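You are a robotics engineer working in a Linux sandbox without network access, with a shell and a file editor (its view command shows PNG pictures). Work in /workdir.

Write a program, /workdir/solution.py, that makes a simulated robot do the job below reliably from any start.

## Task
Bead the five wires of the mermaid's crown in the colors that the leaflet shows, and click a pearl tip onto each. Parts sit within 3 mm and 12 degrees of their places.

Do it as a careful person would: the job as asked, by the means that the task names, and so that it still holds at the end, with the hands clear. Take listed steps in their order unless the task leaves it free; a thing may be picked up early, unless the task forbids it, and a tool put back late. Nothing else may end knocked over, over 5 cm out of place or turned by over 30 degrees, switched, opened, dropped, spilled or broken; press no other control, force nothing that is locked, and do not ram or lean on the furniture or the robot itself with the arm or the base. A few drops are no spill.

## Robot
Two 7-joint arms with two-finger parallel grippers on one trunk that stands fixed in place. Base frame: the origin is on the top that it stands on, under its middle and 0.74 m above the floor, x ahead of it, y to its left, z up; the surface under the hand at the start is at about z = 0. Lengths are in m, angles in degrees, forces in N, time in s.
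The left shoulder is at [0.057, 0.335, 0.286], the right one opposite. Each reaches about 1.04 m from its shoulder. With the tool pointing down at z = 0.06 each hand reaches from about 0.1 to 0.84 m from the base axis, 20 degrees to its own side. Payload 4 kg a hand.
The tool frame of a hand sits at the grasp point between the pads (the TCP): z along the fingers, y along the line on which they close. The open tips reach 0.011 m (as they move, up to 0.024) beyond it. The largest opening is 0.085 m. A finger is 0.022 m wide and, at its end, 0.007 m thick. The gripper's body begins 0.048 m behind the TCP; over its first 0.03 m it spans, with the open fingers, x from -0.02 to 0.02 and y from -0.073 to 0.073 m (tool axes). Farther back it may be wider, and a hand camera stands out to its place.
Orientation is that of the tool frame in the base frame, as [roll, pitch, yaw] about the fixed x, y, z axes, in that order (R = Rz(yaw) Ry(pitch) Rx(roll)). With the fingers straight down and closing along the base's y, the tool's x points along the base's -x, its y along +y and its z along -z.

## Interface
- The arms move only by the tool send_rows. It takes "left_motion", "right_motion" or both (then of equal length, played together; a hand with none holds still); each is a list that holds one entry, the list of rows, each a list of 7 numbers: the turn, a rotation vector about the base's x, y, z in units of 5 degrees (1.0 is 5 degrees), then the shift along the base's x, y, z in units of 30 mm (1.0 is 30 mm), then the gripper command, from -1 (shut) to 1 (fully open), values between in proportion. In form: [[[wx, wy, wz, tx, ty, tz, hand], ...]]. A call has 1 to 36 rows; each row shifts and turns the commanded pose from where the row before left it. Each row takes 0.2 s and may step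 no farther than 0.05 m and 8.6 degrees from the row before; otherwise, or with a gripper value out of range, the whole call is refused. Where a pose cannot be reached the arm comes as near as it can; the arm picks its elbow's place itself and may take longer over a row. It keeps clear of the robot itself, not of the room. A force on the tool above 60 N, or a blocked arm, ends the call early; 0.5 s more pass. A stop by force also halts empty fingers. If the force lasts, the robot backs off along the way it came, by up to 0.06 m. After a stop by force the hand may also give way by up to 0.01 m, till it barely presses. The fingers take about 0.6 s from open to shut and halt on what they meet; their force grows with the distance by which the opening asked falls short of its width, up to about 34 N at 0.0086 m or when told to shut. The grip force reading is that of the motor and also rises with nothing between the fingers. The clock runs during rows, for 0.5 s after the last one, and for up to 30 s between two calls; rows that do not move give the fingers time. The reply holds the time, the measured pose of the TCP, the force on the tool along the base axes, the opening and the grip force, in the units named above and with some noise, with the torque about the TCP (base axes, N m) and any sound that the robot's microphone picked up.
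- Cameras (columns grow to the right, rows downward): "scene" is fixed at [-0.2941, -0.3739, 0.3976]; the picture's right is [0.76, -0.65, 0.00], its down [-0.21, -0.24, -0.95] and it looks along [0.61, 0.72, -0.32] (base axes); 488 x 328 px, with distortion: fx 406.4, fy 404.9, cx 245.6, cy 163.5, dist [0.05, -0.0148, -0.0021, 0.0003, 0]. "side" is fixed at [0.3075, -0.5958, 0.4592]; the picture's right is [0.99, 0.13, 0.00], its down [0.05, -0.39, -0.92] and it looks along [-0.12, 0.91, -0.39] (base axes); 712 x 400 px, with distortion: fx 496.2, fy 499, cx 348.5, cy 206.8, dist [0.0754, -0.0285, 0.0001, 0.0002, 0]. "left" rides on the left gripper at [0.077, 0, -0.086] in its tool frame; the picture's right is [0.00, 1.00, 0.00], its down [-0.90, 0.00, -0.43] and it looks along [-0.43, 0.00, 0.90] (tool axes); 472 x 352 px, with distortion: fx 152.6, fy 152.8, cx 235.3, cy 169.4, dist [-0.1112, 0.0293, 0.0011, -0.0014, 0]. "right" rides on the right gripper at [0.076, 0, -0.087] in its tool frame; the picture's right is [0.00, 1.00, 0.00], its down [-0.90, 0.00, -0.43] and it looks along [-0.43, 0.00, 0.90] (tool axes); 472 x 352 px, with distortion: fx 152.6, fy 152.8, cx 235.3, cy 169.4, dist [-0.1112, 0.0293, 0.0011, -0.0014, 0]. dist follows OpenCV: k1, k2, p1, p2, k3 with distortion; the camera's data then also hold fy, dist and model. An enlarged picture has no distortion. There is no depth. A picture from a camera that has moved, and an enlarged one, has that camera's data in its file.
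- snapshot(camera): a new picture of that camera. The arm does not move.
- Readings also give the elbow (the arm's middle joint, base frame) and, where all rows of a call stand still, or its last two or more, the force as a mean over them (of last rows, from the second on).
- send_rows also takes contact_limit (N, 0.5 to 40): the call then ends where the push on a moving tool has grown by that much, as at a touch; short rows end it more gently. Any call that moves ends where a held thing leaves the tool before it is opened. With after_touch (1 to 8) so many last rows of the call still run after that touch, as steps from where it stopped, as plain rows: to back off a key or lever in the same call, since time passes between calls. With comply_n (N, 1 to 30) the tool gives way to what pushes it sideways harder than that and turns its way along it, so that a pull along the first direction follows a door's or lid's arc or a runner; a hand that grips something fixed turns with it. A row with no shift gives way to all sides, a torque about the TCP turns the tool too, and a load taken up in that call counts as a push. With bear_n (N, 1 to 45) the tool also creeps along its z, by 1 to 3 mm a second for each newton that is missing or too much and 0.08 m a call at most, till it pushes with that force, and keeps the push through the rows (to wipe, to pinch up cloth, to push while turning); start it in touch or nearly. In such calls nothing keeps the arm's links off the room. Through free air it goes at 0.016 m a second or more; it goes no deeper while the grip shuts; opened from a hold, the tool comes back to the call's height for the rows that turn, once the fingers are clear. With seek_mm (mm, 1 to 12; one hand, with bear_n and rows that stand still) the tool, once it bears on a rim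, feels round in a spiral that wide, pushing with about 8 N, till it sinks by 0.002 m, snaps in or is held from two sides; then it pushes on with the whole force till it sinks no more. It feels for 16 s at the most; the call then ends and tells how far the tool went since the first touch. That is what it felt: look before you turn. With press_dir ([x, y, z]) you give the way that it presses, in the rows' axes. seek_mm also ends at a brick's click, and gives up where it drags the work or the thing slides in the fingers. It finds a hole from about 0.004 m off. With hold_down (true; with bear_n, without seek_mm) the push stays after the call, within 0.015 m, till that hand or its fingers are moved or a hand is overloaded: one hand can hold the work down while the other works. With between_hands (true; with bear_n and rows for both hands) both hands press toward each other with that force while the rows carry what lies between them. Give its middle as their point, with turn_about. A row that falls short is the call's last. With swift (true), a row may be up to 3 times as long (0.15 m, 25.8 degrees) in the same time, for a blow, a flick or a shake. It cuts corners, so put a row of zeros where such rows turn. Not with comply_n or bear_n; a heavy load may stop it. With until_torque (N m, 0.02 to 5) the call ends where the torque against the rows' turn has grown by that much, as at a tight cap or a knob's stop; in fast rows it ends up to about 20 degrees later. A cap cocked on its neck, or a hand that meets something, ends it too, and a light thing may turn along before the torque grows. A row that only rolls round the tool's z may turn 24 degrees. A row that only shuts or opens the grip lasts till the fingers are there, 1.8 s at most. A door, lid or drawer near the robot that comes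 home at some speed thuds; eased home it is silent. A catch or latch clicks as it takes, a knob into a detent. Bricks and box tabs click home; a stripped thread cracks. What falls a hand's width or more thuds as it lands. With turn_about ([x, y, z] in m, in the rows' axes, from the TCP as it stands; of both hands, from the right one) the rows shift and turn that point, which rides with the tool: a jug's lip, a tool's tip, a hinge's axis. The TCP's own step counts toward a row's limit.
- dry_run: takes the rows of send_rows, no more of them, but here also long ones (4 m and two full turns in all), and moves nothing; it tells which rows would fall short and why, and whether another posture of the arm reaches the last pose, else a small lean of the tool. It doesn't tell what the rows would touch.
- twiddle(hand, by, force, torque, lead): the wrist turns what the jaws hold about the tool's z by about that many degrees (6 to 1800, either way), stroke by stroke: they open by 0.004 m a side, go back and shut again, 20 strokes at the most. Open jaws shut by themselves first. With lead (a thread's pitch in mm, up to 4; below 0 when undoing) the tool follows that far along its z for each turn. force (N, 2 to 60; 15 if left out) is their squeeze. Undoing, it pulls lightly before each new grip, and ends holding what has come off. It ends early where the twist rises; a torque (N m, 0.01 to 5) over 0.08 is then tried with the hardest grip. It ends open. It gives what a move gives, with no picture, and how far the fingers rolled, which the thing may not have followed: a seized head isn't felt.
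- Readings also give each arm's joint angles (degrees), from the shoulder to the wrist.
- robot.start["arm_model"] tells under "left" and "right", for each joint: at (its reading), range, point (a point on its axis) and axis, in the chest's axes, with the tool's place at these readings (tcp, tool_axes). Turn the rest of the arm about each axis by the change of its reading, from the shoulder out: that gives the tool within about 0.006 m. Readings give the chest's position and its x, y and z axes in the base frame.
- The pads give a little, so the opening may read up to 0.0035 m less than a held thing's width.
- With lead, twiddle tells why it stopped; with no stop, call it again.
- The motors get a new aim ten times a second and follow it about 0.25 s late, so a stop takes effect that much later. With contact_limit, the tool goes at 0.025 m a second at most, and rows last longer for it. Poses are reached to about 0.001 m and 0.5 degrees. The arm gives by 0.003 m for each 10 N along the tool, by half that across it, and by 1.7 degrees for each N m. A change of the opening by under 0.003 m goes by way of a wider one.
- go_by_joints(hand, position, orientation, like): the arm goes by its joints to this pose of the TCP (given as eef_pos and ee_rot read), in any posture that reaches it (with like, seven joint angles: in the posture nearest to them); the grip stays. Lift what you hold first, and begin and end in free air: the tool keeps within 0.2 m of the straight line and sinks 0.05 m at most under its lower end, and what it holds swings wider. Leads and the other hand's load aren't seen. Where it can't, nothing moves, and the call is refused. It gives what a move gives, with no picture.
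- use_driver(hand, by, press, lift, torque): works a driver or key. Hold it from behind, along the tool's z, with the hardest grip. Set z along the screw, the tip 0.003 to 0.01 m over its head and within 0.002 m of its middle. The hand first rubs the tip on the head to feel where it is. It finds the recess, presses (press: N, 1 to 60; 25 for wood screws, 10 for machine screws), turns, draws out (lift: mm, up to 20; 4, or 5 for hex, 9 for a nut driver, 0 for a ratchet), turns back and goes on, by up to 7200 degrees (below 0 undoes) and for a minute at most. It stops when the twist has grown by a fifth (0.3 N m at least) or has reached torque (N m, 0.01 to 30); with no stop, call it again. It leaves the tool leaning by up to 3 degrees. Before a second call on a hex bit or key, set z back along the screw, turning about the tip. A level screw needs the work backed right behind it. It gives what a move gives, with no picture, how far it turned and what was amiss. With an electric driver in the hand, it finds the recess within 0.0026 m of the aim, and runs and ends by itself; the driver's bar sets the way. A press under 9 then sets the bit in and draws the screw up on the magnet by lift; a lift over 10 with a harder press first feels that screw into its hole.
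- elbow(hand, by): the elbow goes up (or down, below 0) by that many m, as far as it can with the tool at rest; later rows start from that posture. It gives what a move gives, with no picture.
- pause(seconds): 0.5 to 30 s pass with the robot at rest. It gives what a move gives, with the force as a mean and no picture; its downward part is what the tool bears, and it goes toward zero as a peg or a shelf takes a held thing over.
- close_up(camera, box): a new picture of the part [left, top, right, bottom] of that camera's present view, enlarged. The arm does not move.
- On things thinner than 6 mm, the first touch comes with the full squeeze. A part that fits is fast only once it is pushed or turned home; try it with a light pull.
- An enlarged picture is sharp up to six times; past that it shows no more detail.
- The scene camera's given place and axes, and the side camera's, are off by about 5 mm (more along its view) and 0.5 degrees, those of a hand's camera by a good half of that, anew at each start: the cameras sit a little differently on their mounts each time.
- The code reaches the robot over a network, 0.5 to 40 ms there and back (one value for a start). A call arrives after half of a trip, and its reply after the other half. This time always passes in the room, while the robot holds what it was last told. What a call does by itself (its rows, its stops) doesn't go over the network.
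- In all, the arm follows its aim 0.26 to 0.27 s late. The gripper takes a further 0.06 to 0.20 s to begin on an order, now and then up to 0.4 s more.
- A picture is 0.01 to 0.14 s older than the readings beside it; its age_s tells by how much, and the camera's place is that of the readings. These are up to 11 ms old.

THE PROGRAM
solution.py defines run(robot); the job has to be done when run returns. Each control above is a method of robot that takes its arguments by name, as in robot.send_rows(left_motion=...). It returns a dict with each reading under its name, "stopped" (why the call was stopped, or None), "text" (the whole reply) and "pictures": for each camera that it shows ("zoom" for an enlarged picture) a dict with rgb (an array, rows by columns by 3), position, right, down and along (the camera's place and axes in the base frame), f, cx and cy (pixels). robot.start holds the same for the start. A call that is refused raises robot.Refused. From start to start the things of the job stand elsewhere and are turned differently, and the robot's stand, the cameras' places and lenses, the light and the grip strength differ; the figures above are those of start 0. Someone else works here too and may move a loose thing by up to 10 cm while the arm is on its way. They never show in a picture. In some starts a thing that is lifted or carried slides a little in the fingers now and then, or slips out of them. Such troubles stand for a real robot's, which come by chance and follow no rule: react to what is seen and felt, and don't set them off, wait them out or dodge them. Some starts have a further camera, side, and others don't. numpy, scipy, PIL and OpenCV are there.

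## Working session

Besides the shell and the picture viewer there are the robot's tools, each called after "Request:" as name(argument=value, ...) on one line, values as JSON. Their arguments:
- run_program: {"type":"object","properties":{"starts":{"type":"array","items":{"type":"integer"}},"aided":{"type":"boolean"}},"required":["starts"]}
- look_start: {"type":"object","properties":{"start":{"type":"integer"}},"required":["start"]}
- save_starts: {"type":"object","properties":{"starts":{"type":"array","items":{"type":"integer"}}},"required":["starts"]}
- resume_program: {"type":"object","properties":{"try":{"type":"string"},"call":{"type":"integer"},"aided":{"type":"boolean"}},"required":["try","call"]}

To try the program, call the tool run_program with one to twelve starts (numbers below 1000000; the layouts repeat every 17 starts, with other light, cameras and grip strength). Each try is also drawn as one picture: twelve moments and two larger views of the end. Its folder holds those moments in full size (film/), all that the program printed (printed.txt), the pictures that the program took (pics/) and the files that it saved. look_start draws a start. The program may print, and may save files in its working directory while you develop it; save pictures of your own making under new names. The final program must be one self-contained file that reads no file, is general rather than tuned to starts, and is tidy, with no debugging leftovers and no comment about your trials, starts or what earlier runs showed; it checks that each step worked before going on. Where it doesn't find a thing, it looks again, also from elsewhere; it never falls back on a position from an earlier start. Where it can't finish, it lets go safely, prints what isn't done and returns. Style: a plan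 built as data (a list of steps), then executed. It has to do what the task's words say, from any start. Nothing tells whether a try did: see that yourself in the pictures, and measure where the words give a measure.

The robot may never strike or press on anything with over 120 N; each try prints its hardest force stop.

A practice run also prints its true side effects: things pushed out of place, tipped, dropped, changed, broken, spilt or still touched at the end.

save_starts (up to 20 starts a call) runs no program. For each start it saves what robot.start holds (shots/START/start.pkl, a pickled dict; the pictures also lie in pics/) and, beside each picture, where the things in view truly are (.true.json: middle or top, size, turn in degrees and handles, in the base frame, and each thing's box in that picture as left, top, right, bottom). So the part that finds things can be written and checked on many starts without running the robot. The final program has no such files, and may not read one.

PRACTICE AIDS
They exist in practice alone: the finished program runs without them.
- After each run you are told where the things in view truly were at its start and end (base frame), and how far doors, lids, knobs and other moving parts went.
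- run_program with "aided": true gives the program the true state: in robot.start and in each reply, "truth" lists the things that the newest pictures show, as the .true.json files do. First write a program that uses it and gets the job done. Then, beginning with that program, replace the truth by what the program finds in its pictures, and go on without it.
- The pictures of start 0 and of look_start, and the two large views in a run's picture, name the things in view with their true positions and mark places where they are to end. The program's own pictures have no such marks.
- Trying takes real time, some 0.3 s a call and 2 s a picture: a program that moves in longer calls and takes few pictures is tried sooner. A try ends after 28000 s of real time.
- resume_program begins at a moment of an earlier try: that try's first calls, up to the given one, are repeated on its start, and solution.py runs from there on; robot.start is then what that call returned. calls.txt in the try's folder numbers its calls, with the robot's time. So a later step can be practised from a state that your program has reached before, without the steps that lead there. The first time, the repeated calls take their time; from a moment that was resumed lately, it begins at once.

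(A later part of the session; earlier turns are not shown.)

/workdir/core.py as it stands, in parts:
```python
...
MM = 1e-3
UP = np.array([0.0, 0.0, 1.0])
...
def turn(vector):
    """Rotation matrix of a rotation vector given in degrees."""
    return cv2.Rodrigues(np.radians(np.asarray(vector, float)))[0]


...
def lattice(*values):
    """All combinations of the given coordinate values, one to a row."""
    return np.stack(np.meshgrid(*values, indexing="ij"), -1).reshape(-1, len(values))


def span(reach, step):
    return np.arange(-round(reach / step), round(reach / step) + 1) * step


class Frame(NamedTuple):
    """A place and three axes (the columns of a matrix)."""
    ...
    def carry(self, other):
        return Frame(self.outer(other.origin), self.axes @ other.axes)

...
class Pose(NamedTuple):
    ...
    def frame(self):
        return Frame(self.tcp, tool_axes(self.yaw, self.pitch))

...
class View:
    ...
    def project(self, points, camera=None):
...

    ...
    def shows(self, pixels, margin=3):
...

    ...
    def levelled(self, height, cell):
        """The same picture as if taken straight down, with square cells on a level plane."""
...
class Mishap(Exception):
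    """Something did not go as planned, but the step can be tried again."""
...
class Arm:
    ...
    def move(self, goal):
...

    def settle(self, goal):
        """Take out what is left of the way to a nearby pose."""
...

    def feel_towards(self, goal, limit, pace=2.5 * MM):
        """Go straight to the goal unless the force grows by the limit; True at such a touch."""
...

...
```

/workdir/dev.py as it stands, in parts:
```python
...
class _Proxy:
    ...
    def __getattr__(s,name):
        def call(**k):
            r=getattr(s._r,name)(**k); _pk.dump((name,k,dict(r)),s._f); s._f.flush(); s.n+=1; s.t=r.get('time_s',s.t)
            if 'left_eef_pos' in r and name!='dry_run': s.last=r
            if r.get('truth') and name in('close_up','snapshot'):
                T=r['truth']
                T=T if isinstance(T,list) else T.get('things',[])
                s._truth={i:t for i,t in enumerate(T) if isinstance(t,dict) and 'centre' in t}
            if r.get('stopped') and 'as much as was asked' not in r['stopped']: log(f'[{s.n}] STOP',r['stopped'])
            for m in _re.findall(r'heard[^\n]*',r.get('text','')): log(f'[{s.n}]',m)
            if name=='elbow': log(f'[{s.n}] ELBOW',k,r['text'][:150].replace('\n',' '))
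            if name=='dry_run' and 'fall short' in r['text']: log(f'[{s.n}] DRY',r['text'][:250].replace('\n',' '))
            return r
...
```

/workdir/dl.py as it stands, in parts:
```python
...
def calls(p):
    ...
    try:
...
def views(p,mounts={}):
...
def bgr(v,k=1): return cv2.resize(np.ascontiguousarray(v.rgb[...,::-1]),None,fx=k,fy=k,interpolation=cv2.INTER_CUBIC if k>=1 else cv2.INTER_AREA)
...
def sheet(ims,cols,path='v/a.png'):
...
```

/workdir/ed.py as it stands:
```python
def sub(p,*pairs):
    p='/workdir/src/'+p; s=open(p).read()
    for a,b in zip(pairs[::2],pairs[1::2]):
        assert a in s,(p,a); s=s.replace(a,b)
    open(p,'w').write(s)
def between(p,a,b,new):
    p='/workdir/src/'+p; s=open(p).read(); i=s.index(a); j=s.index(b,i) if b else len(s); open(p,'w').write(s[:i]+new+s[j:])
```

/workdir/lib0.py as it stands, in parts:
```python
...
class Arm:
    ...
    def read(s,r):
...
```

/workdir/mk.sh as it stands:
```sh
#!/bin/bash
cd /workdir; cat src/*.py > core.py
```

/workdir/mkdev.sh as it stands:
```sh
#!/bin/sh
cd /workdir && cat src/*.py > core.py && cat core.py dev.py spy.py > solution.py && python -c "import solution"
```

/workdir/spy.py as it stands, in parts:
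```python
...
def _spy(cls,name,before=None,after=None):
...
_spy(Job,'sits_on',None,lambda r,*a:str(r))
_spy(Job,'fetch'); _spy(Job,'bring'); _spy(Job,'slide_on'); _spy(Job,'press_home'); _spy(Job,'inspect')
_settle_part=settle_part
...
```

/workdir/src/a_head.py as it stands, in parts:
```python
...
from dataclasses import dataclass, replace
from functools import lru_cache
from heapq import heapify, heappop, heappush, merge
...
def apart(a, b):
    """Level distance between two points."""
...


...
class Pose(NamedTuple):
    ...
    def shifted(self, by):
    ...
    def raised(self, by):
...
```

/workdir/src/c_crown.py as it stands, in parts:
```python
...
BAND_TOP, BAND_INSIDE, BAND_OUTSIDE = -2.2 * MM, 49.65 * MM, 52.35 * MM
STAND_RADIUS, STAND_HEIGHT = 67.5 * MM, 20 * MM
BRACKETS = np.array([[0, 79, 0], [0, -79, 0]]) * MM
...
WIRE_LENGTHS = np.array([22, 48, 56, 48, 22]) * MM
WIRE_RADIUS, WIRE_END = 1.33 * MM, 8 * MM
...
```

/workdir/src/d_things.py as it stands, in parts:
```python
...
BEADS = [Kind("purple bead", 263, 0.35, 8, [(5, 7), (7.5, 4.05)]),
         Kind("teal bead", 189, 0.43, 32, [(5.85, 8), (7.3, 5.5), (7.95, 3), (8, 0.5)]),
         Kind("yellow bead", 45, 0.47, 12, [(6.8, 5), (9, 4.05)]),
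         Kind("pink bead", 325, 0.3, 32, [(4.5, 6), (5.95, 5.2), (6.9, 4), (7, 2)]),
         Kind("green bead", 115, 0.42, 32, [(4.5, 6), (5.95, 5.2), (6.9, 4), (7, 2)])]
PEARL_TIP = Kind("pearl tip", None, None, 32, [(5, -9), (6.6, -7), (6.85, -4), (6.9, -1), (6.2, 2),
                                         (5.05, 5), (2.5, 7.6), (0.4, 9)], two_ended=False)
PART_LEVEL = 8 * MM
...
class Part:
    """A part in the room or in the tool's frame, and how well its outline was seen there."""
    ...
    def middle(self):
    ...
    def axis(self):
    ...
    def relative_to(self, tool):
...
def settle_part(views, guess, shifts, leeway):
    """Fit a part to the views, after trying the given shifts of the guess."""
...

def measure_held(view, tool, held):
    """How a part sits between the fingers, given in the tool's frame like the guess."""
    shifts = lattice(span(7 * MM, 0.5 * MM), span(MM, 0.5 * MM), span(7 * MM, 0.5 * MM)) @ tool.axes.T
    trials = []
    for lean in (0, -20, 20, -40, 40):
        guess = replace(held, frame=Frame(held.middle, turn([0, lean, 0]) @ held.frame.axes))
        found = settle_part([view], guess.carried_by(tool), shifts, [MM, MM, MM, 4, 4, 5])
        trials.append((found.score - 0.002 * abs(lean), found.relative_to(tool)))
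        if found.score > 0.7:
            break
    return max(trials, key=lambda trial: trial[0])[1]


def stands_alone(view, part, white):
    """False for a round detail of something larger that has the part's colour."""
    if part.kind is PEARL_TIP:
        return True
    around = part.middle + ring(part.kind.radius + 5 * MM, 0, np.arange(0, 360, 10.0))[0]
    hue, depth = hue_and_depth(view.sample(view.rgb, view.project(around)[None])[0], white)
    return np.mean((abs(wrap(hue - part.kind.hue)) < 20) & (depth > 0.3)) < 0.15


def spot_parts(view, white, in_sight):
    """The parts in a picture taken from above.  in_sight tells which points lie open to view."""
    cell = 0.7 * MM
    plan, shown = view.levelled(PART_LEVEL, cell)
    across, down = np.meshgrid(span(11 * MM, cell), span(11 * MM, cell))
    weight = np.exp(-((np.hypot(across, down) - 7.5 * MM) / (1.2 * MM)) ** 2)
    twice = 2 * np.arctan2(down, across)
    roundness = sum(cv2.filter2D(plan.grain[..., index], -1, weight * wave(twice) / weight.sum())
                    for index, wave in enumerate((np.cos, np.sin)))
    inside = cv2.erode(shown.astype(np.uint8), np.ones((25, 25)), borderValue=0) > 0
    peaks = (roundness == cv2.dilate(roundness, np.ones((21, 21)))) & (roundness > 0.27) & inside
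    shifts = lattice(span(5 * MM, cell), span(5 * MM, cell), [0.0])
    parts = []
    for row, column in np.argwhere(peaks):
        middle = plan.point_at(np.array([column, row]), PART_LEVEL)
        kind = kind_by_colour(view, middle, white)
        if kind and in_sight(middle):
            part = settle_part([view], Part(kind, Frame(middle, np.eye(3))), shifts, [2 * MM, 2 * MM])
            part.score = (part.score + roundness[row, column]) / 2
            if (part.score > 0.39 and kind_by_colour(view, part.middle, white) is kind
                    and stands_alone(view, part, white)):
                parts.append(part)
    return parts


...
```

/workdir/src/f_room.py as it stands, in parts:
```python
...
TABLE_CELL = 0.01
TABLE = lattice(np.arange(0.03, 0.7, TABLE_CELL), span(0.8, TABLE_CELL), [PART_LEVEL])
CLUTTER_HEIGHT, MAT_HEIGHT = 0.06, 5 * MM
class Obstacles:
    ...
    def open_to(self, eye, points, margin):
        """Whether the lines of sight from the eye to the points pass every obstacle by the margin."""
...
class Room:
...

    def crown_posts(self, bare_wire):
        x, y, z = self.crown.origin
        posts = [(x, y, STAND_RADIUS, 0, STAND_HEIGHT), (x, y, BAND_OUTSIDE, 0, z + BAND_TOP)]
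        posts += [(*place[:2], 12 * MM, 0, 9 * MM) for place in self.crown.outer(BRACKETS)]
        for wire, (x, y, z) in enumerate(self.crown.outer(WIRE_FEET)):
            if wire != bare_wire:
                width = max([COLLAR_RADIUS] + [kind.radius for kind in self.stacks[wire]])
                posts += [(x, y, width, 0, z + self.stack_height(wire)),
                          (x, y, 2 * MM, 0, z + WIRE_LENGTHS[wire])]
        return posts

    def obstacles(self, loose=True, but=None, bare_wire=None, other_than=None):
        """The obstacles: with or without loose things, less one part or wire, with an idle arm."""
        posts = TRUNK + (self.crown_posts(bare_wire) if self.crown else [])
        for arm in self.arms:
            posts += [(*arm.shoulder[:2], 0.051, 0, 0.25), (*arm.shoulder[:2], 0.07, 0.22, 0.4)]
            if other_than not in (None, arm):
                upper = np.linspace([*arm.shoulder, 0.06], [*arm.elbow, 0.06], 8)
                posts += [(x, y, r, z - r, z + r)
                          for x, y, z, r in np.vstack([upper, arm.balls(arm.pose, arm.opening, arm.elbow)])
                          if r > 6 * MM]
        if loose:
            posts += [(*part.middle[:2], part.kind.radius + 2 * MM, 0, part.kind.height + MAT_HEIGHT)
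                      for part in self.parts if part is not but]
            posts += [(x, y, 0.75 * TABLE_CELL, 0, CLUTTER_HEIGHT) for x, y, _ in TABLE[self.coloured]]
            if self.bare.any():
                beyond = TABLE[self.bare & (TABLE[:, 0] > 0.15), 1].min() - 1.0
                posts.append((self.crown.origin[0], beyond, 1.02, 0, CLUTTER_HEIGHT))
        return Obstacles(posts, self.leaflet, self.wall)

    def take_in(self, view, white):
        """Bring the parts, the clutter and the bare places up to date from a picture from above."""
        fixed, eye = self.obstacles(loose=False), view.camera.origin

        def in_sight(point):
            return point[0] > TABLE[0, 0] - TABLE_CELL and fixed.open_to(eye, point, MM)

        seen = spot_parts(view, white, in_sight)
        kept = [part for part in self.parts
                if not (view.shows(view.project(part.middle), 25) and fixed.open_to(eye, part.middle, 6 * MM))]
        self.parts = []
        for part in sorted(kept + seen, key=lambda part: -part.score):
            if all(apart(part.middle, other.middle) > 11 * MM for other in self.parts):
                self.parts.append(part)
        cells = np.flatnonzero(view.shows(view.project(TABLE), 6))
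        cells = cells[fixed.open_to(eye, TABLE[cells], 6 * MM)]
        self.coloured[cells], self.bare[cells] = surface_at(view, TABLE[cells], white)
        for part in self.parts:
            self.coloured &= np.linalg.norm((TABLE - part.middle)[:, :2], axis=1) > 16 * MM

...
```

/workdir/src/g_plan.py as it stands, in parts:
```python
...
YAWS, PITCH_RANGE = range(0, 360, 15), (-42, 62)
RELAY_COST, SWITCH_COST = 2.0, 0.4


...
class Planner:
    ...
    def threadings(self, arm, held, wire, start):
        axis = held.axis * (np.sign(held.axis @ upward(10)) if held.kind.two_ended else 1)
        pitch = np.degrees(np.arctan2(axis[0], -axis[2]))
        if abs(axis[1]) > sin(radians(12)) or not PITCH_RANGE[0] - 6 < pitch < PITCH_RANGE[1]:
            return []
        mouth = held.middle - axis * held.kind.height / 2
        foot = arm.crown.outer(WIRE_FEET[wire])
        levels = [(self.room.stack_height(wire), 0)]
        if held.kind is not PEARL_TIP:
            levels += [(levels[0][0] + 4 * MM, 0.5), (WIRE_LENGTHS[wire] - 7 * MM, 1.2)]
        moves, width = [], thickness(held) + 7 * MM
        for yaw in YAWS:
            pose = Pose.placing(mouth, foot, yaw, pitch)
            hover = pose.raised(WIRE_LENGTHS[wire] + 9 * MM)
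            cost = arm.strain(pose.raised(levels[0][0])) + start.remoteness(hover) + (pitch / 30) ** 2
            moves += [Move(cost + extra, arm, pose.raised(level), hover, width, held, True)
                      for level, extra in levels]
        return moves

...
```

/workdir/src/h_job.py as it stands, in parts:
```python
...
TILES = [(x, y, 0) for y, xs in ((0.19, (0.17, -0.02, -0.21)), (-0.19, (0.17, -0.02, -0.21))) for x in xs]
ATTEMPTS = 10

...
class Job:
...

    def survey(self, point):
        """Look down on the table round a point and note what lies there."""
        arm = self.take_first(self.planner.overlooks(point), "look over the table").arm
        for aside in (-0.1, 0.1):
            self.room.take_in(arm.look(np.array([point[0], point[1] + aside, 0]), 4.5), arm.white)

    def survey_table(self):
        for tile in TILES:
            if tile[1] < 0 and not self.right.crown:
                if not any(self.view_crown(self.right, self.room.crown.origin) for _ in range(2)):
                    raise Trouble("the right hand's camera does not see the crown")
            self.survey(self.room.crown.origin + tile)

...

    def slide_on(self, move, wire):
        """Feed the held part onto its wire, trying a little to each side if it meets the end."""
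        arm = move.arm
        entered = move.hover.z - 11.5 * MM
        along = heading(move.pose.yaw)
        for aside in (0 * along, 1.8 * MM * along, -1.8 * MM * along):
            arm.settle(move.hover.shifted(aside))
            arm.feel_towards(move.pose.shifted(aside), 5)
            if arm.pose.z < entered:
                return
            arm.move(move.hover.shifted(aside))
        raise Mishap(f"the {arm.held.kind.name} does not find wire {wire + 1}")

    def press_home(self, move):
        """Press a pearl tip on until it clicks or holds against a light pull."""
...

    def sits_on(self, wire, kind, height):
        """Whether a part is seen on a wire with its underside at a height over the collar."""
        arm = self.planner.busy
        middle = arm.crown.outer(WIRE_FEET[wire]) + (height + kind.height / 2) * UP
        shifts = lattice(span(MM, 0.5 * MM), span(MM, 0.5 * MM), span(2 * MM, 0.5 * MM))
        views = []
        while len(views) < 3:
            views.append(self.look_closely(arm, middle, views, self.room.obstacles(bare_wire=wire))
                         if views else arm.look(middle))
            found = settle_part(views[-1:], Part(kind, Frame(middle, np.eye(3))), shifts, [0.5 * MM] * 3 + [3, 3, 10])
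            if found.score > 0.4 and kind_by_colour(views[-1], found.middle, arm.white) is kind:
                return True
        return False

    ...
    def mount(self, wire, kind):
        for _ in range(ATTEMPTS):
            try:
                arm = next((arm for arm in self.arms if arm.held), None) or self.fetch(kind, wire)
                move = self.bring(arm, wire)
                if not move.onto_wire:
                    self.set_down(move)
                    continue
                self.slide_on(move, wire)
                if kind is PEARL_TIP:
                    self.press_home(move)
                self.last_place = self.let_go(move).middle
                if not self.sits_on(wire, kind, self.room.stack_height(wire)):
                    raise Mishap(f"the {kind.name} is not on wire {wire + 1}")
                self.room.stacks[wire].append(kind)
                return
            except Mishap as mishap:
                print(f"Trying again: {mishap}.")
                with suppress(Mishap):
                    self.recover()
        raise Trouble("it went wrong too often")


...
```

```bash
cd /workdir && cat > t2.py <<'EOF'
from dl import *
C=calls('runs/010_start0'); st=C[0][2]
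cmd={s:np.array(st[s+'_eef_pos']) for s in('left','right')}; out=[]
for i,(n,k,r) in enumerate(C[1:],1):
    if n!='send_rows' and n!='elbow': continue
    s='left' if 'left_motion' in k or k.get('hand')=='left' else 'right'
    p=np.array(r[s+'_eef_pos'])
    if n=='elbow': print(i,'elbow',np.round((p-cmd[s])*1e3,1)); continue
    R=np.array(k[s+'_motion'][0]); d=R[:,3:6].sum(0)*.03; cmd[s]=cmd[s]+d
    if r.get('stopped'): cmd[s][2]=p[2]
    if 80<i<205 : print(i,s[0],'move',np.round(d*1e3,1),'e',np.round((p-cmd[s])*1e3,1),'CL' if 'contact_limit' in k else '', 'STOP' if r.get('stopped') else '')
EOF
python t2.py | head -75
```

```text
13 elbow [-0.1  0.  -0.5]
37 elbow [0.  1.  0.8]
42 elbow [ 0.1  0.3 -0.2]
55 elbow [-0.3  0.5 -0.5]
59 elbow [-0.7 -0.  -0.2]
83 r move [-22.3 -18.7 -33.5] e [-0.2  0.1 -0.2]  
84 r move [  0.1   0.2 -30.2] e [ 0.2 -0.  -1. ] CL 
85 r move [0. 0. 0.] e [ 0.1 -0.1 -1.1]  
86 r move [-0.3  0.2 30.9] e [-0.   1.  -0.8]  
89 r move [200.2  96.4  40.5] e [-1.3 -1.   1. ]  
91 r move [ 0.2  1.  -3.7] e [-1.  -0.9 -0.2]  
92 r move [ -0.3  -0.1 -29.9] e [-0.2 -0.4 -0.1] CL 
93 r move [0. 0. 0.] e [-0.2 -0.4 -0.2]  
94 r move [ 0.  0. 31.] e [ 0.  -0.3 -0.5]  
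97 r move [-128.4   24.3  -21.1] e [-0.1 -0.1  0.2]  
98 elbow [-0.2  0.   0.4]
101 r move [12.4 45.1 14.8] e [-0.1 -0.3 -0.3]  
104 r move [-13.9 -16.7   0.7] e [-0.4 -0.8 -0.3]  
105 elbow [-0.4 -0.6  0.1]
108 r move [-13.9  24.7 -31.7] e [-0.2 -0.9 -0.9]  
109 r move [ -0.2   0.3 -29. ] e [-0.5  0.2 -1.5] CL 
110 r move [0. 0. 0.] e [-0.5  0.3 -1.3]  
111 r move [ 0.3 -1.2 30.3] e [ 0.5 -1.  -1.2]  
114 r move [112.2 -90.5  67. ] e [-0.7 -0.4  0.3]  
116 r move [ 0.8 -0.6 -1.7] e [-0.2 -1.   0.7]  
117 r move [-0.5  0.6 -0.4] e [-0.4 -0.9  0.2]  
118 r move [  0.2  -0.1 -56.5] e [ 0.1 -0.3  0.1] CL 
119 r move [0. 0. 0.] e [ 0.  -0.8 -1.8]  
120 r move [ 0.  0. 59.] e [ 0.  -1.  -1.5]  
123 r move [-119.  -133.4  -32.3] e [-0.2 -0.6 -2.1]  
126 r move [12.4 14.8  1.8] e [-0.5 -0.1 -0.8]  
129 r move [  0.3  -6.3 -39.6] e [-0.1  0.4 -0.7]  
130 r move [ -0.4  -0.6 -30.1] e [-0.5  0.5 -1. ] CL 
131 r move [0. 0. 0.] e [-0.3  0.5 -0.9]  
132 r move [ 0.3 -0.1 30.2] e [ 0.1  0.1 -1.2]  
135 r move [89.8 96.3 77.1] e [-0.6  0.3 -0.3]  
137 r move [ 0.7 -0.1 -2. ] e [-0.4 -0.1 -0.3]  
138 r move [ -0.2   0.4 -65. ] e [ 0.5 -0.4 -1.6] CL 
139 r move [0. 0. 0.] e [ 0.5 -0.4 -1.6]  
140 r move [ 0.   0.  66.3] e [-1.1  0.1 -0.8]  
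143 r move [ 125.6 -295.4  -39.4] e [-0.7 -0.7 -0.7]  
146 r move [13.9 40.9 -3.6] e [-1.5  0.7 -0.9]  
149 r move [-15.5 -25.1 -28.4] e [-0.4 -0.1 -0.2]  
150 r move [-1.1  0.8 -0.7] e [-0.1 -0.4 -0.6]  
151 r move [ -0.4   0.3 -29.6] e [-0.4 -0.2 -0.7] CL 
152 r move [0. 0. 0.] e [-0.3 -0.2 -0.7]  
153 r move [ 0.2 -0.2 30.1] e [-0.2 -0.8 -1. ]  
156 r move [-120.6  239.3   53.2] e [ 0.5 -0.8 -0.6]  
158 r move [ -0.6   0.1 -16.2] e [ 0.3 -0.8  0. ] CL STOP
159 r move [0. 0. 0.] e [ 0.3 -0.8  0. ]  
160 r move [ 0.  0. 30.] e [ 0.7 -0.1  0.5]  
163 r move [ -62.5 -204.3  -39.4] e [1.4 0.5 0.3]  
166 r move [ 7.3 42.1 -3.3] e [ 0.5 -0.7  0.8]  
169 r move [  0.9 -27.7 -29.3] e [ 0.5 -0.   1.4]  
170 r move [  0.   -0.7 -30.6] e [ 0.4 -0.1  0.3] CL 
171 r move [0. 0. 0.] e [ 0.4 -0.   0.6]  
172 r move [ 0.   0.  30.8] e [ 0.2 -0.6 -0.2]  
175 r move [ 82.1 174.6  35.5] e [ 0.2 -1.3 -0.2]  
177 r move [ -0.    0.7 -31.3] e [0.1 0.2 0.9] CL 
178 r move [0. 0. 0.] e [0.1 0.2 1. ]  
179 r move [ 0.  0. 30.] e [ 0.3 -0.4  0.1]  
182 r move [-76.4  54.9  -1.4] e [-0.  -0.7  0.1]  
185 r move [11.6  8.9  1.2] e [ 0.5 -1.   0.2]  
188 r move [  7.1 -20.1  40. ] e [ 0.4 -0.2 -0.4]  
189 r move [-18.1  23.1 -40. ] e [ 0.6 -1.   0.8]  
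192 r move [  3.8   3.7 -38.6] e [-0.5 -0.6  0.9]  
193 r move [ 1.  -0.5 -0.1] e [-0.8 -0.8  1.2]  
194 r move [  0.3   0.2 -30.4] e [-1.3 -0.6  2.2] CL 
195 r move [0. 0. 0.] e [-1.3 -0.5  2.4]  
196 r move [ 0.4 -0.3 28.8] e [-0.3 -0.9  2.1]  
199 r move [57.  14.  69.5] e [-0.6 -0.8  1.3]  
201 r move [0.6 0.2 0.7] e [ 0.3 -0.9  1.9]  
202 r move [-0.9  0.1 -0.5] e [ 0.  -0.9  2.3]  
203 r move [  0.2   0.1 -41.4] e [-1.1 -1.2  2.1] CL 
204 r move [0. 0. 0.] e [-1.  -1.2  2.2]  
```

```bash
cd /workdir && cat > t3.py <<'EOF'
from dl import *
V,A,C=views('runs/010_start0',{'left':np.array([0.44e-3,3.86e-3,-0.82e-3,-0.02,0.35,-0.04]),'right':np.array([-0.13e-3,1.39e-3,0.65e-3,0.01,0.15,-0.06])})
p=np.array([.357,.213,.042])
W=[v for v in V if v.call>289 and v.shows(v.project(p),30)]
print([v.call for v in W]); sheet([bgr(v) for v in W[:5]]+[bgr(v) for v in V if v.call==341],3)
for i in range(287,302):
    if C[i][2].get('truth'): print(i,[(t['centre'],t['tilt']) for t in C[i][2]['truth'] if 'purple' in t['name'] and t['centre'][2]>.03])
EOF
python t3.py
```

```text
[300, 348, 362, 386, 393, 431, 445, 469, 476]
287 [([0.321, 0.266, 0.047], 0), ([0.305, 0.169, 0.047], 0), ([0.295, 0.252, 0.095], 2)]
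288 [([0.321, 0.267, 0.047], 0), ([0.305, 0.169, 0.047], 0), ([0.357, 0.213, 0.042], 90)]
289 [([0.321, 0.267, 0.047], 0), ([0.305, 0.169, 0.047], 0), ([0.357, 0.213, 0.042], 90)]
290 [([0.321, 0.267, 0.047], 0), ([0.305, 0.169, 0.047], 0), ([0.357, 0.213, 0.042], 90)]
291 [([0.321, 0.267, 0.047], 0), ([0.305, 0.169, 0.047], 0), ([0.357, 0.213, 0.042], 90)]
292 [([0.321, 0.267, 0.047], 0), ([0.305, 0.169, 0.047], 0), ([0.357, 0.213, 0.042], 90)]
293 [([0.321, 0.267, 0.047], 0), ([0.305, 0.169, 0.047], 0), ([0.357, 0.213, 0.042], 90)]
294 [([0.321, 0.267, 0.047], 0), ([0.305, 0.169, 0.047], 0), ([0.357, 0.213, 0.042], 90)]
295 [([0.321, 0.267, 0.047], 0), ([0.305, 0.169, 0.047], 0), ([0.357, 0.213, 0.042], 90)]
296 [([0.321, 0.267, 0.047], 0), ([0.305, 0.169, 0.047], 0), ([0.357, 0.213, 0.042], 90)]
297 [([0.321, 0.267, 0.047], 0), ([0.305, 0.169, 0.047], 0), ([0.357, 0.213, 0.042], 90)]
298 [([0.321, 0.267, 0.047], 0), ([0.305, 0.169, 0.047], 0), ([0.357, 0.213, 0.042], 90)]
299 [([0.321, 0.267, 0.047], 0), ([0.305, 0.169, 0.047], 0), ([0.357, 0.213, 0.042], 90)]
300 [([0.321, 0.267, 0.047], 0), ([0.305, 0.169, 0.047], 0), ([0.357, 0.213, 0.042], 90)]
301 [([0.321, 0.267, 0.047], 0), ([0.305, 0.169, 0.047], 0), ([0.357, 0.213, 0.042], 90)]
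```

View /workdir/v/a.png

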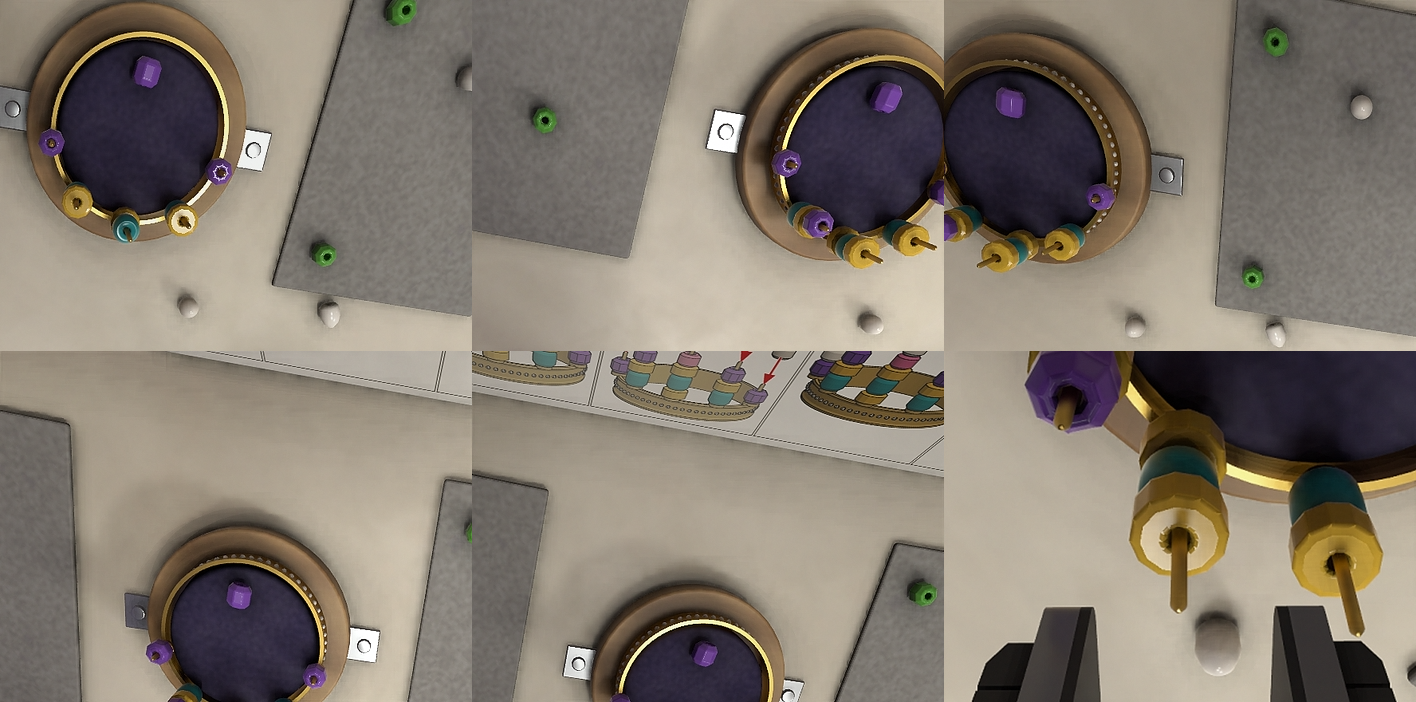

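```bash
cd /workdir && python - <<'EOF'
from ed import *
between('d_things.py','def measure_held','def stands_alone','''def measure_held(view, tool, held):
    """How a part sits between the fingers, given in the tool's frame like the guess.

    One view tells little of its distance, so a slide is believed only where it shows clearly.
    """
    shifts = lattice(span(9 * MM, 0.5 * MM), span(MM, 0.5 * MM), [0.0]) @ tool.axes.T

    def trial(slide, lean):
        moved = Frame(held.middle + slide * UP, turn([0, lean, 0]) @ held.frame.axes)
        found = settle_part([view], Part(held.kind, tool.carry(moved)), shifts,
                            [0.1 * MM] * 3 + [2, 2, 10]).relative_to(tool)
        change = np.linalg.norm(found.middle - held.middle)
        return found.score - 0.012 * change / MM - 0.003 * abs(lean), change, found

    _, change, steady = trial(0, 0)
    if steady.score > 0.55 and change < MM:
        return steady
    trials = [trial(*move) for move in product(span(7.5 * MM, 1.5 * MM), span(36, 9))]
    return max(trials, key=lambda entry: entry[0])[2]


''')
EOF
./mk.sh; cat > t_held.py <<'EOF'
from dl import *
import time,sys
V,A,C=views('runs/010_start0',{'left':np.array([0.44e-3,3.86e-3,-0.82e-3,-0.02,0.35,-0.04]),'right':np.array([-0.13e-3,1.39e-3,0.65e-3,0.01,0.15,-0.06])})
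K={k.name:k for k in BEADS+[PEARL_TIP]}
rng=np.random.default_rng(0)
E={}
for v in V:
    if v.opening>.019 or v.call>345 or not C[v.call][2].get('truth'): continue
    T=C[v.call][2]['truth']; t=min(T,key=lambda t:np.linalg.norm(np.array(t['centre'])-v.tool.origin))
    if t['tilt']>3: continue
    k=K[t['name']]; true=Part(k,Frame(np.array(t['centre']),np.eye(3))).relative_to(v.tool)
    ref=measure_held(v,v.tool,true); row=f'{v.call} {k.name[:4]} s{ref.score:.2f} {np.round((ref.middle-true.middle)*1e3,1)} |'
    for name,(dx,dz,ln) in dict(a=(0,3,0),b=(0,6,0),c=(3,0,0),d=(-2,3,0),e=(0,0,15),f=(0,3,-25)).items():
        g=Part(k,Frame(ref.middle-np.array([dx,0,dz])*MM,turn([0,-ln,0])@ref.frame.axes)); t0=time.time()
        f=measure_held(v,v.tool,g); e=(f.middle-ref.middle)*1e3; a=np.degrees(np.arccos(min(1,abs(f.axis@ref.axis))))
        row+=f' {e[0]:4.1f},{e[2]:4.1f},{a:2.0f}° '
    print(row,f'{time.time()-t0:.1f}s',flush=True)
EOF
python t_held.py
```

```text
87 purp s0.65 [-0.7  0.1 -0.1] | -1.0, 1.4, 2°  -1.0, 1.4, 2°  -1.0, 1.4, 2°  -0.1, 0.0, 1°  -0.0,-0.0, 6°  -1.0, 1.5, 6°  2.3s
112 teal s0.53 [-0.9 -0.   0.1] |  0.0, 0.0, 0°   0.0, 0.0, 0°   0.0, 0.0, 0°   2.1,-2.9,10°   0.1, 0.0, 3°   1.0,-1.5, 5°  1.3s
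115 teal s0.52 [0.  0.4 0.1] | -0.0, 0.0, 0°  -0.0, 0.0, 0°  -0.0, 0.0, 1°  -0.0, 0.0, 0°   0.0,-0.0, 3°  -0.0, 0.0, 1°  1.5s
133 yell s0.64 [-1.6 -0.1  1.4] | -0.0, 0.0, 0°  -0.0, 0.0, 0°  -0.0, 0.0, 0°  -0.0, 0.0, 0°  -0.0,-0.0, 2°  -0.0, 0.0, 1°  2.6s
136 yell s0.62 [-0.8 -0.   0.1] |  0.0, 0.1, 1°   0.0, 0.1, 1°   0.0, 0.0, 1°   0.0, 0.0, 1°   0.0, 0.0, 2°   0.0, 0.0, 4°  3.4s
154 teal s0.44 [-0.5  0.4  0. ] |  1.1,-1.4, 2°   3.1,-4.4, 9°  -1.0, 1.5, 1°   2.1,-2.9, 7°   3.1,-4.4, 9°  -1.6, 1.5,34°  1.8s
173 purp s0.68 [-0.1  0.5  0. ] | -0.0, 0.0, 0°  -0.0, 0.0, 0°  -0.0, 0.0, 0°  -0.0, 0.0, 0°  -0.0, 0.0, 5°  -0.0,-0.0, 2°  2.4s
176 purp s0.60 [-0.  -0.1 -0. ] | -1.1, 1.4, 1°  -1.1, 1.4, 1°  -1.1, 1.4, 0°  -1.1, 1.4, 1°  -0.1,-0.0, 5°  -1.1, 1.4, 0°  2.4s
197 yell s0.61 [0.5 0.4 0. ] | -1.0, 1.5, 1°  -1.0, 1.5, 1°  -1.0, 1.5, 1°  -1.0, 1.5, 1°  -1.0, 1.5, 3°  -1.0, 1.5, 2°  2.6s
200 yell s0.64 [-0.4  0.2  0.1] |  0.0, 0.0, 1°   0.0, 0.0, 1°   0.0, 0.0, 1°   0.0, 0.0, 0°   0.1, 0.0, 2°   0.0, 0.0, 0°  2.3s
222 teal s0.50 [-2.  -0.5  3. ] |  0.9,-1.5, 1°   0.9,-1.5, 1°   0.0,-0.0, 0°   0.9,-1.5, 1°  -0.0,-0.0, 1°  -2.0, 3.0,16°  1.3s
225 teal s0.52 [-0.5 -1.   1.5] | -0.0, 0.0, 0°  -0.0, 0.0, 0°  -0.0, 0.0, 0°   0.0, 0.0, 0°   0.0, 0.0, 1°  -0.0, 0.0, 0°  1.2s
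250 yell s0.58 [-1.5  0.5  1.5] | -0.0,-0.0, 2°   1.2,-1.7, 8°   0.0,-0.0, 2°   0.0,-0.0, 2°   1.0,-1.5, 7°   1.0,-1.5,10°  2.1s
253 yell s0.63 [-0.  -0.1  0. ] | -0.0, 0.0, 0°  -0.0, 0.0, 0°  -0.0, 0.0, 0°  -0.0, 0.0, 0°  -0.0, 0.0, 2°  -0.0, 0.0, 1°  2.1s
278 purp s0.55 [-0.3  0.1  0.2] |  0.1, 0.1, 5°   0.1, 0.1, 5°  -0.9, 1.6, 7°   0.1, 0.1, 5°  -0.1, 0.2, 1°   0.1, 0.1, 4°  2.2s
281 purp s0.62 [ 0.4 -0.1  0. ] |  0.9,-1.6, 8°   0.9,-1.6, 8°  -0.0,-0.1,16°   1.0,-1.5,19°  -0.1,-0.1,14°  -2.4, 3.1,24°  2.2s
284 purp s0.59 [ 0.1 -0.   0.1] | -0.9, 1.5,11°  -0.9, 1.5,11°  -0.9, 1.5,10°  -0.9, 1.5,11°  -0.0, 0.0, 4°  -0.9, 1.5, 9°  2.1s
313 purp s0.80 [-0.2 -0.7  1.4] | -0.0,-0.0, 0°  -0.0,-0.0, 0°  -0.0,-0.0, 0°  -0.0,-0.0, 0°  -0.0,-0.0, 1°  -0.0,-0.0, 0°  2.2s
316 purp s0.55 [ 0.1 -0.1  0.1] | -1.1, 1.7, 1°  -1.1, 1.7, 1°  -1.1, 1.7, 1°  -1.1, 1.7, 1°  -0.0, 0.0,15°  -0.9, 1.5, 2°  2.6s
334 yell s0.69 [-0.6 -0.7  1.4] | -0.7, 1.3, 1°  -0.7, 1.3, 1°  -0.7, 1.3, 1°  -0.0, 0.0, 2°  -0.0, 0.0, 1°   0.0,-0.0, 1°  2.3s
337 yell s0.69 [-0.7 -0.   1.7] |  0.1, 0.0, 1°   0.1, 0.0, 1°   0.1, 0.0, 1°   0.1, 0.0, 1°   0.1, 0.0, 0°   0.1, 0.0, 1°  2.5s
```

```bash
cd /workdir && grep -o "heard[^\\]*" -a runs/008_start0/printed.txt | sort | uniq -c | head -3; python - <<'EOF'
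from ed import *
sub('d_things.py','''    if steady.score > 0.55 and change < MM:
        return steady
    trials = [trial(*move) for move in product(span(7.5 * MM, 1.5 * MM), span(36, 9))]
    return max(trials, key=lambda entry: entry[0])[2]
''','''    if steady.score > 0.4 and change < 1.5 * MM:
        return steady
    trials = [trial(*move) for move in product(span(7.5 * MM, 1.5 * MM), span(36, 9))]
    return max(trials, key=lambda entry: entry[0])[2]
''',
'''def spot_parts(view, white, in_sight):
    """The parts in a picture taken from above.  in_sight tells which points lie open to view."""
    cell = 0.7 * MM
    plan, shown = view.levelled(PART_LEVEL, cell)''','''def spot_parts(view, white, floor, in_sight):
    """The parts on a level floor, seen from above.  in_sight tells which points lie open to view."""
    cell = 0.7 * MM
    plan, shown = view.levelled(floor + PART_LEVEL, cell)''',
'np.array([column, row]), PART_LEVEL)','np.array([column, row]), floor + PART_LEVEL)',
'and stands_alone(view, part, white)):','and (floor or stands_alone(view, part, white))):')
sub('c_crown.py','STAND_RADIUS, STAND_HEIGHT = 67.5 * MM, 20 * MM','STAND_RADIUS, STAND_HEIGHT, CUSHION_HEIGHT = 67.5 * MM, 20 * MM, 35 * MM')
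sub('f_room.py','''        x, y, z = self.crown.origin
        posts = [(x, y, STAND_RADIUS, 0, STAND_HEIGHT), (x, y, BAND_OUTSIDE, 0, z + BAND_TOP)]''',
'''        x, y, _ = self.crown.origin
        posts = [(x, y, STAND_RADIUS, 0, STAND_HEIGHT - MM), (x, y, BAND_OUTSIDE, 0, CUSHION_HEIGHT - MM)]''',
'''    def crown_posts(''','''    def floor_at(self, point):
        """The height of what a loose part at a place would lie on."""
        far = apart(point, self.crown.origin)
        return CUSHION_HEIGHT if far < BAND_OUTSIDE else STAND_HEIGHT if far < STAND_RADIUS else 0.0

    def crown_posts(''',
'''            posts += [(*part.middle[:2], part.kind.radius + 2 * MM, 0, part.kind.height + MAT_HEIGHT)
''','''            posts += [(*part.middle[:2], part.kind.radius + 2 * MM, 0,
                       self.floor_at(part.middle) + MAT_HEIGHT + part.kind.height)
''',
'''    def take_in(self, view, white):''','''    def take_in(self, view, white, floors):''',
'''        def in_sight(point):
            return point[0] > TABLE[0, 0] - TABLE_CELL and fixed.open_to(eye, point, MM)

        seen = spot_parts(view, white, in_sight)
''','''        def in_sight(floor, point):
            return (point[0] > TABLE[0, 0] - TABLE_CELL and self.floor_at(point) == floor
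                    and fixed.open_to(eye, point, MM))

        seen = [part for floor in floors for part in spot_parts(view, white, floor, partial(in_sight, floor))]
''')
sub('a_head.py','from functools import lru_cache','from functools import lru_cache, partial')
sub('g_plan.py','(WIRE_LENGTHS[wire] - 7 * MM, 1.2)]','(WIRE_LENGTHS[wire] - 10 * MM, 1.2)]',
'hover = pose.raised(WIRE_LENGTHS[wire] + 9 * MM)','hover = pose.raised(WIRE_LENGTHS[wire] + HEADROOM)',
'RELAY_COST, SWITCH_COST = 2.0, 0.4','RELAY_COST, SWITCH_COST = 2.0, 0.4\nHEADROOM = 9 * MM')
sub('h_job.py','''    def survey(self, point):''','''    def survey(self, point, floors=(0.0, STAND_HEIGHT, CUSHION_HEIGHT)):''',
'4.5), arm.white)','4.5), arm.white, floors)',
'self.survey(self.room.crown.origin + tile)','self.survey(self.room.crown.origin + tile, floors=[0.0])',
'ATTEMPTS = 10','''PROBES = np.array([(0, 0, 0), (-1.6, 0, 0), (1.6, 0, 0), (0, 1.6, 0), (0, -1.6, 0), (3.2, 0, 0), (-3.2, 0, 0)]) * MM
ATTEMPTS = 10''')
between('h_job.py','    def slide_on','    def sits_on','''    def slide_on(self, move):
        """Lower a bead along its wire; False if it meets the wire's end instead."""
        move.arm.feel_towards(move.pose, 7)
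        return move.arm.pose.z < move.hover.z - HEADROOM - 7 * MM

    def click_on(self, move):
        """Press a pearl tip onto its wire; True if it clicks, or else holds against a light pull."""
        arm = move.arm
        for force in (14, 22):
            arm.feel_towards(move.pose.raised(-9 * MM), force, 1.5 * MM)
            if "snap" in arm.report:
                return True
            if arm.pose.z > move.pose.z + WIRE_END - 1.5 * MM:
                return False
        return arm.feel_towards(arm.pose.raised(4 * MM), 2.5, 0.4 * MM)

    def put_on(self, move):
        """Put the held part on its wire, trying a little to each side if it does not go on."""
        arm = move.arm
        go_on = self.click_on if arm.held.kind is PEARL_TIP else self.slide_on
        for aside in PROBES @ turn([0, 0, move.pose.yaw]).T:
            probe = move._replace(pose=move.pose.shifted(aside), hover=move.hover.shifted(aside))
            arm.settle(probe.hover)
            if go_on(probe):
                return
            arm.move(probe.hover)
        raise Mishap(f"the {arm.held.kind.name} does not go onto the wire")

''')
sub('h_job.py','''                self.slide_on(move, wire)
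                if kind is PEARL_TIP:
                    self.press_home(move)
''','''                self.put_on(move)
''')
s=open('spy.py').read().replace("_spy(Job,'slide_on'); _spy(Job,'press_home')","_spy(Job,'put_on')"); open('spy.py','w').write(s)
s=open('dev.py').read().replace(",r['text'][:150].replace('\\n',' '))",")"); open('dev.py','w').write(s)
EOF
./mkdev.sh
```

```text
(no output)
```

Request:
run_program(starts=[1,7,9,4], aided=true)

```text
start 1: the program ran to its end; ended at 56 s after 34 calls; force stops 0; side effects: none; picture: runs/011_start1/film.png
truly, at the start (base frame, m): purple bead middle [0.391, -0.032, 0.012], turned 116.0 degrees; teal bead middle [0.361, 0.5, 0.008], turned -7.0 degrees; yellow bead middle [0.284, -0.071, 0.005], turned -103.0 degrees; purple bead middle [0.178, -0.051, 0.007], turned -81.0 degrees; yellow bead middle [0.196, 0.341, 0.005], turned 178.0 degrees; teal bead middle [0.479, 0.529, 0.008], turned -144.0 degrees; yellow bead middle [0.373, 0.324, 0.008], turned 154.0 degrees; pink bead middle [0.262, 0.012, 0.011], turned -56.0 degrees; teal bead middle [0.164, 0.198, 0.008], turned 175.0 degrees; yellow bead middle [0.116, 0.17, 0.005], turned -34.0 degrees; purple bead middle [0.427, 0.399, 0.012], turned -28.0 degrees; purple bead middle [0.21, 0.286, 0.007], turned -142.0 degrees; pearl tip middle [0.344, 0.571, 0.009], turned -17.0 degrees; pearl tip middle [0.403, 0.497, 0.009], turned -49.0 degrees; pearl tip middle [0.286, 0.329, 0.009], turned -55.0 degrees; pearl tip middle [0.143, 0.121, 0.009], turned -165.0 degrees
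truly, at the end (base frame, m): teal bead middle [0.361, 0.5, 0.008], turned -7.0 degrees; yellow bead middle [0.284, -0.071, 0.005], turned -103.0 degrees; purple bead middle [0.178, -0.051, 0.007], turned -81.0 degrees; yellow bead middle [0.196, 0.341, 0.005], turned 178.0 degrees; teal bead middle [0.479, 0.529, 0.008], turned -144.0 degrees; yellow bead middle [0.373, 0.324, 0.008], turned 154.0 degrees; pink bead middle [0.262, 0.012, 0.011], turned -56.0 degrees; teal bead middle [0.164, 0.198, 0.008], turned 175.0 degrees; yellow bead middle [0.116, 0.17, 0.005], turned -34.0 degrees; purple bead middle [0.427, 0.399, 0.012], turned -28.0 degrees; purple bead middle [0.21, 0.286, 0.007], turned -142.0 degrees; pearl tip middle [0.344, 0.571, 0.009], turned -17.0 degrees; pearl tip middle [0.403, 0.497, 0.009], turned -49.0 degrees; pearl tip middle [0.286, 0.329, 0.009], turned -55.0 degrees; pearl tip middle [0.143, 0.121, 0.009], turned -165.0 degrees; pearl tip middle [0.278, 0.416, 0.014], turned -82.0 degrees
CRASH ^^
  File "solution.py", line 1322, in survey_table
    self.survey(self.room.crown.origin + tile, floors=[0.0])
    ~~~~~~~~~~~^^^^^^^^^^^^^^^^^^^^^^^^^^^^^^^^^^^^^^^^^^^^^
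  File "solution.py", line 1560, in g
    s=after(r,*a,**k)
TypeError: <lambda>() got an unexpected keyword argument 'floors'

start 7: the program ran to its end; ended at 77 s after 45 calls; force stops 0; side effects: none; picture: runs/011_start7/film.png
truly, at the start (base frame, m): purple bead middle [0.253, -0.358, 0.007], turned 146.0 degrees; teal bead middle [0.215, 0.053, 0.008], turned 149.0 degrees; yellow bead middle [0.188, 0.005, 0.005], turned 48.0 degrees; purple bead middle [0.148, -0.015, 0.007], turned 84.0 degrees; yellow bead middle [0.524, 0.214, 0.005], turned 128.0 degrees; teal bead middle [0.305, 0.035, 0.008], turned 162.0 degrees; yellow bead middle [0.178, -0.048, 0.005], turned -20.0 degrees; pink bead middle [0.137, -0.348, 0.006], turned 155.0 degrees; teal bead middle [0.13, -0.06, 0.008], turned -4.0 degrees; yellow bead middle [0.319, -0.299, 0.01], turned -164.0 degrees; purple bead middle [0.129, 0.16, 0.007], turned 179.0 degrees; purple bead middle [0.122, -0.14, 0.007], turned 95.0 degrees; pearl tip middle [0.102, 0.044, 0.009], turned 126.0 degrees; pearl tip middle [0.242, 0.017, 0.009], turned -30.0 degrees; pearl tip middle [0.362, 0.034, 0.007], turned 173.0 degrees; pearl tip middle [0.443, -0.326, 0.009], turned 143.0 degrees
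truly, at the end (base frame, m): purple bead middle [0.253, -0.358, 0.007], turned 146.0 degrees; teal bead middle [0.215, 0.053, 0.008], turned 149.0 degrees; yellow bead middle [0.188, 0.005, 0.005], turned 48.0 degrees; purple bead middle [0.148, -0.015, 0.007], turned 84.0 degrees; yellow bead middle [0.524, 0.214, 0.005], turned 128.0 degrees; teal bead middle [0.305, 0.035, 0.008], turned 162.0 degrees; yellow bead middle [0.178, -0.048, 0.005], turned -20.0 degrees; pink bead middle [0.137, -0.348, 0.006], turned 155.0 degrees; teal bead middle [0.13, -0.06, 0.008], turned -4.0 degrees; yellow bead middle [0.319, -0.299, 0.01], turned -164.0 degrees; purple bead middle [0.129, 0.16, 0.007], turned 179.0 degrees; purple bead middle [0.122, -0.14, 0.007], turned 95.0 degrees; pearl tip middle [0.102, 0.044, 0.009], turned 126.0 degrees; pearl tip middle [0.242, 0.017, 0.009], turned -30.0 degrees; pearl tip middle [0.362, 0.034, 0.007], turned 173.0 degrees; pearl tip middle [0.443, -0.326, 0.009], turned 143.0 degrees
CRASH ^^
  File "solution.py", line 1322, in survey_table
    self.survey(self.room.crown.origin + tile, floors=[0.0])
    ~~~~~~~~~~~^^^^^^^^^^^^^^^^^^^^^^^^^^^^^^^^^^^^^^^^^^^^^
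  File "solution.py", line 1560, in g
    s=after(r,*a,**k)
TypeError: <lambda>() got an unexpected keyword argument 'floors'

start 9: the program ran to its end; ended at 57 s after 35 calls; force stops 0; side effects: none; picture: runs/011_start9/film.png
truly, at the start (base frame, m): purple bead middle [0.373, -0.05, 0.012], turned 178.0 degrees; teal bead middle [0.163, 0.23, 0.008], turned -161.0 degrees; yellow bead middle [0.222, 0.275, 0.005], turned 28.0 degrees; purple bead middle [0.138, -0.073, 0.007], turned -29.0 degrees; yellow bead middle [0.221, 0.49, 0.005], turned 95.0 degrees; teal bead middle [0.152, 0.173, 0.008], turned 42.0 degrees; yellow bead middle [0.272, -0.048, 0.008], turned -61.0 degrees; pink bead middle [0.419, -0.029, 0.007], turned -102.0 degrees; teal bead middle [0.262, 0.126, 0.008], turned -176.0 degrees; yellow bead middle [0.204, 0.016, 0.008], turned 11.0 degrees; purple bead middle [0.55, 0.494, 0.007], turned 90.0 degrees; purple bead middle [0.378, 0.303, 0.007], turned -63.0 degrees; pearl tip middle [0.269, 0.554, 0.009], turned 172.0 degrees; pearl tip middle [0.146, 0.496, 0.009], turned 147.0 degrees; pearl tip middle [0.113, 0.402, 0.009], turned 145.0 degrees; pearl tip middle [0.112, 0.113, 0.009], turned -128.0 degrees
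truly, at the end (base frame, m): purple bead middle [0.373, -0.05, 0.012], turned 178.0 degrees; teal bead middle [0.163, 0.23, 0.008], turned -161.0 degrees; yellow bead middle [0.222, 0.275, 0.005], turned 28.0 degrees; purple bead middle [0.138, -0.073, 0.007], turned -29.0 degrees; yellow bead middle [0.221, 0.49, 0.005], turned 95.0 degrees; teal bead middle [0.152, 0.173, 0.008], turned 42.0 degrees; yellow bead middle [0.272, -0.048, 0.008], turned -61.0 degrees; pink bead middle [0.419, -0.029, 0.007], turned -102.0 degrees; teal bead middle [0.262, 0.126, 0.008], turned -176.0 degrees; yellow bead middle [0.204, 0.016, 0.008], turned 11.0 degrees; purple bead middle [0.55, 0.494, 0.007], turned 90.0 degrees; purple bead middle [0.378, 0.303, 0.007], turned -63.0 degrees; pearl tip middle [0.269, 0.554, 0.009], turned 172.0 degrees; pearl tip middle [0.146, 0.496, 0.009], turned 147.0 degrees; pearl tip middle [0.113, 0.402, 0.009], turned 145.0 degrees; pearl tip middle [0.112, 0.113, 0.009], turned -128.0 degrees
CRASH ^^
  File "solution.py", line 1322, in survey_table
    self.survey(self.room.crown.origin + tile, floors=[0.0])
    ~~~~~~~~~~~^^^^^^^^^^^^^^^^^^^^^^^^^^^^^^^^^^^^^^^^^^^^^
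  File "solution.py", line 1560, in g
    s=after(r,*a,**k)
TypeError: <lambda>() got an unexpected keyword argument 'floors'

start 4: the program ran to its end; ended at 76 s after 45 calls; force stops 0; side effects: none; picture: runs/011_start4/film.png
truly, at the start (base frame, m): purple bead middle [0.2, -0.155, 0.007], turned -53.0 degrees; teal bead middle [0.458, 0.249, 0.008], turned -137.0 degrees; yellow bead middle [0.369, -0.38, 0.005], turned -69.0 degrees; purple bead middle [0.035, -0.199, 0.007], turned 28.0 degrees; yellow bead middle [0.136, 0.072, 0.005], turned -65.0 degrees; teal bead middle [0.253, 0.013, 0.008], turned 95.0 degrees; yellow bead middle [0.182, -0.071, 0.005], turned 40.0 degrees; pink bead middle [0.178, -0.006, 0.006], turned 28.0 degrees; teal bead middle [0.151, -0.109, 0.008], turned 154.0 degrees; yellow bead middle [0.097, -0.114, 0.005], turned 129.0 degrees; purple bead middle [0.45, 0.175, 0.012], turned 134.0 degrees; purple bead middle [0.242, 0.21, 0.007], turned -146.0 degrees; pearl tip middle [0.49, 0.223, 0.009], turned -94.0 degrees; pearl tip middle [0.211, 0.263, 0.009], turned 46.0 degrees; pearl tip middle [0.335, 0.229, 0.009], turned 28.0 degrees; pearl tip middle [0.137, -0.156, 0.009], turned 90.0 degrees
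truly, at the end (base frame, m): purple bead middle [0.2, -0.155, 0.007], turned -53.0 degrees; teal bead middle [0.458, 0.249, 0.008], turned -137.0 degrees; yellow bead middle [0.369, -0.38, 0.005], turned -69.0 degrees; purple bead middle [0.035, -0.199, 0.007], turned 28.0 degrees; yellow bead middle [0.136, 0.072, 0.005], turned -65.0 degrees; teal bead middle [0.253, 0.013, 0.008], turned 95.0 degrees; yellow bead middle [0.182, -0.071, 0.005], turned 40.0 degrees; pink bead middle [0.178, -0.006, 0.006], turned 28.0 degrees; teal bead middle [0.151, -0.109, 0.008], turned 154.0 degrees; yellow bead middle [0.097, -0.114, 0.005], turned 129.0 degrees; purple bead middle [0.45, 0.175, 0.012], turned 134.0 degrees; purple bead middle [0.242, 0.21, 0.007], turned -146.0 degrees; pearl tip middle [0.49, 0.223, 0.009], turned -94.0 degrees; pearl tip middle [0.211, 0.263, 0.009], turned 46.0 degrees; pearl tip middle [0.335, 0.229, 0.009], turned 28.0 degrees; pearl tip middle [0.137, -0.156, 0.009], turned 90.0 degrees
CRASH ^^
  File "solution.py", line 1322, in survey_table
    self.survey(self.room.crown.origin + tile, floors=[0.0])
    ~~~~~~~~~~~^^^^^^^^^^^^^^^^^^^^^^^^^^^^^^^^^^^^^^^^^^^^^
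  File "solution.py", line 1560, in g
    s=after(r,*a,**k)
TypeError: <lambda>() got an unexpected keyword argument 'floors'
```

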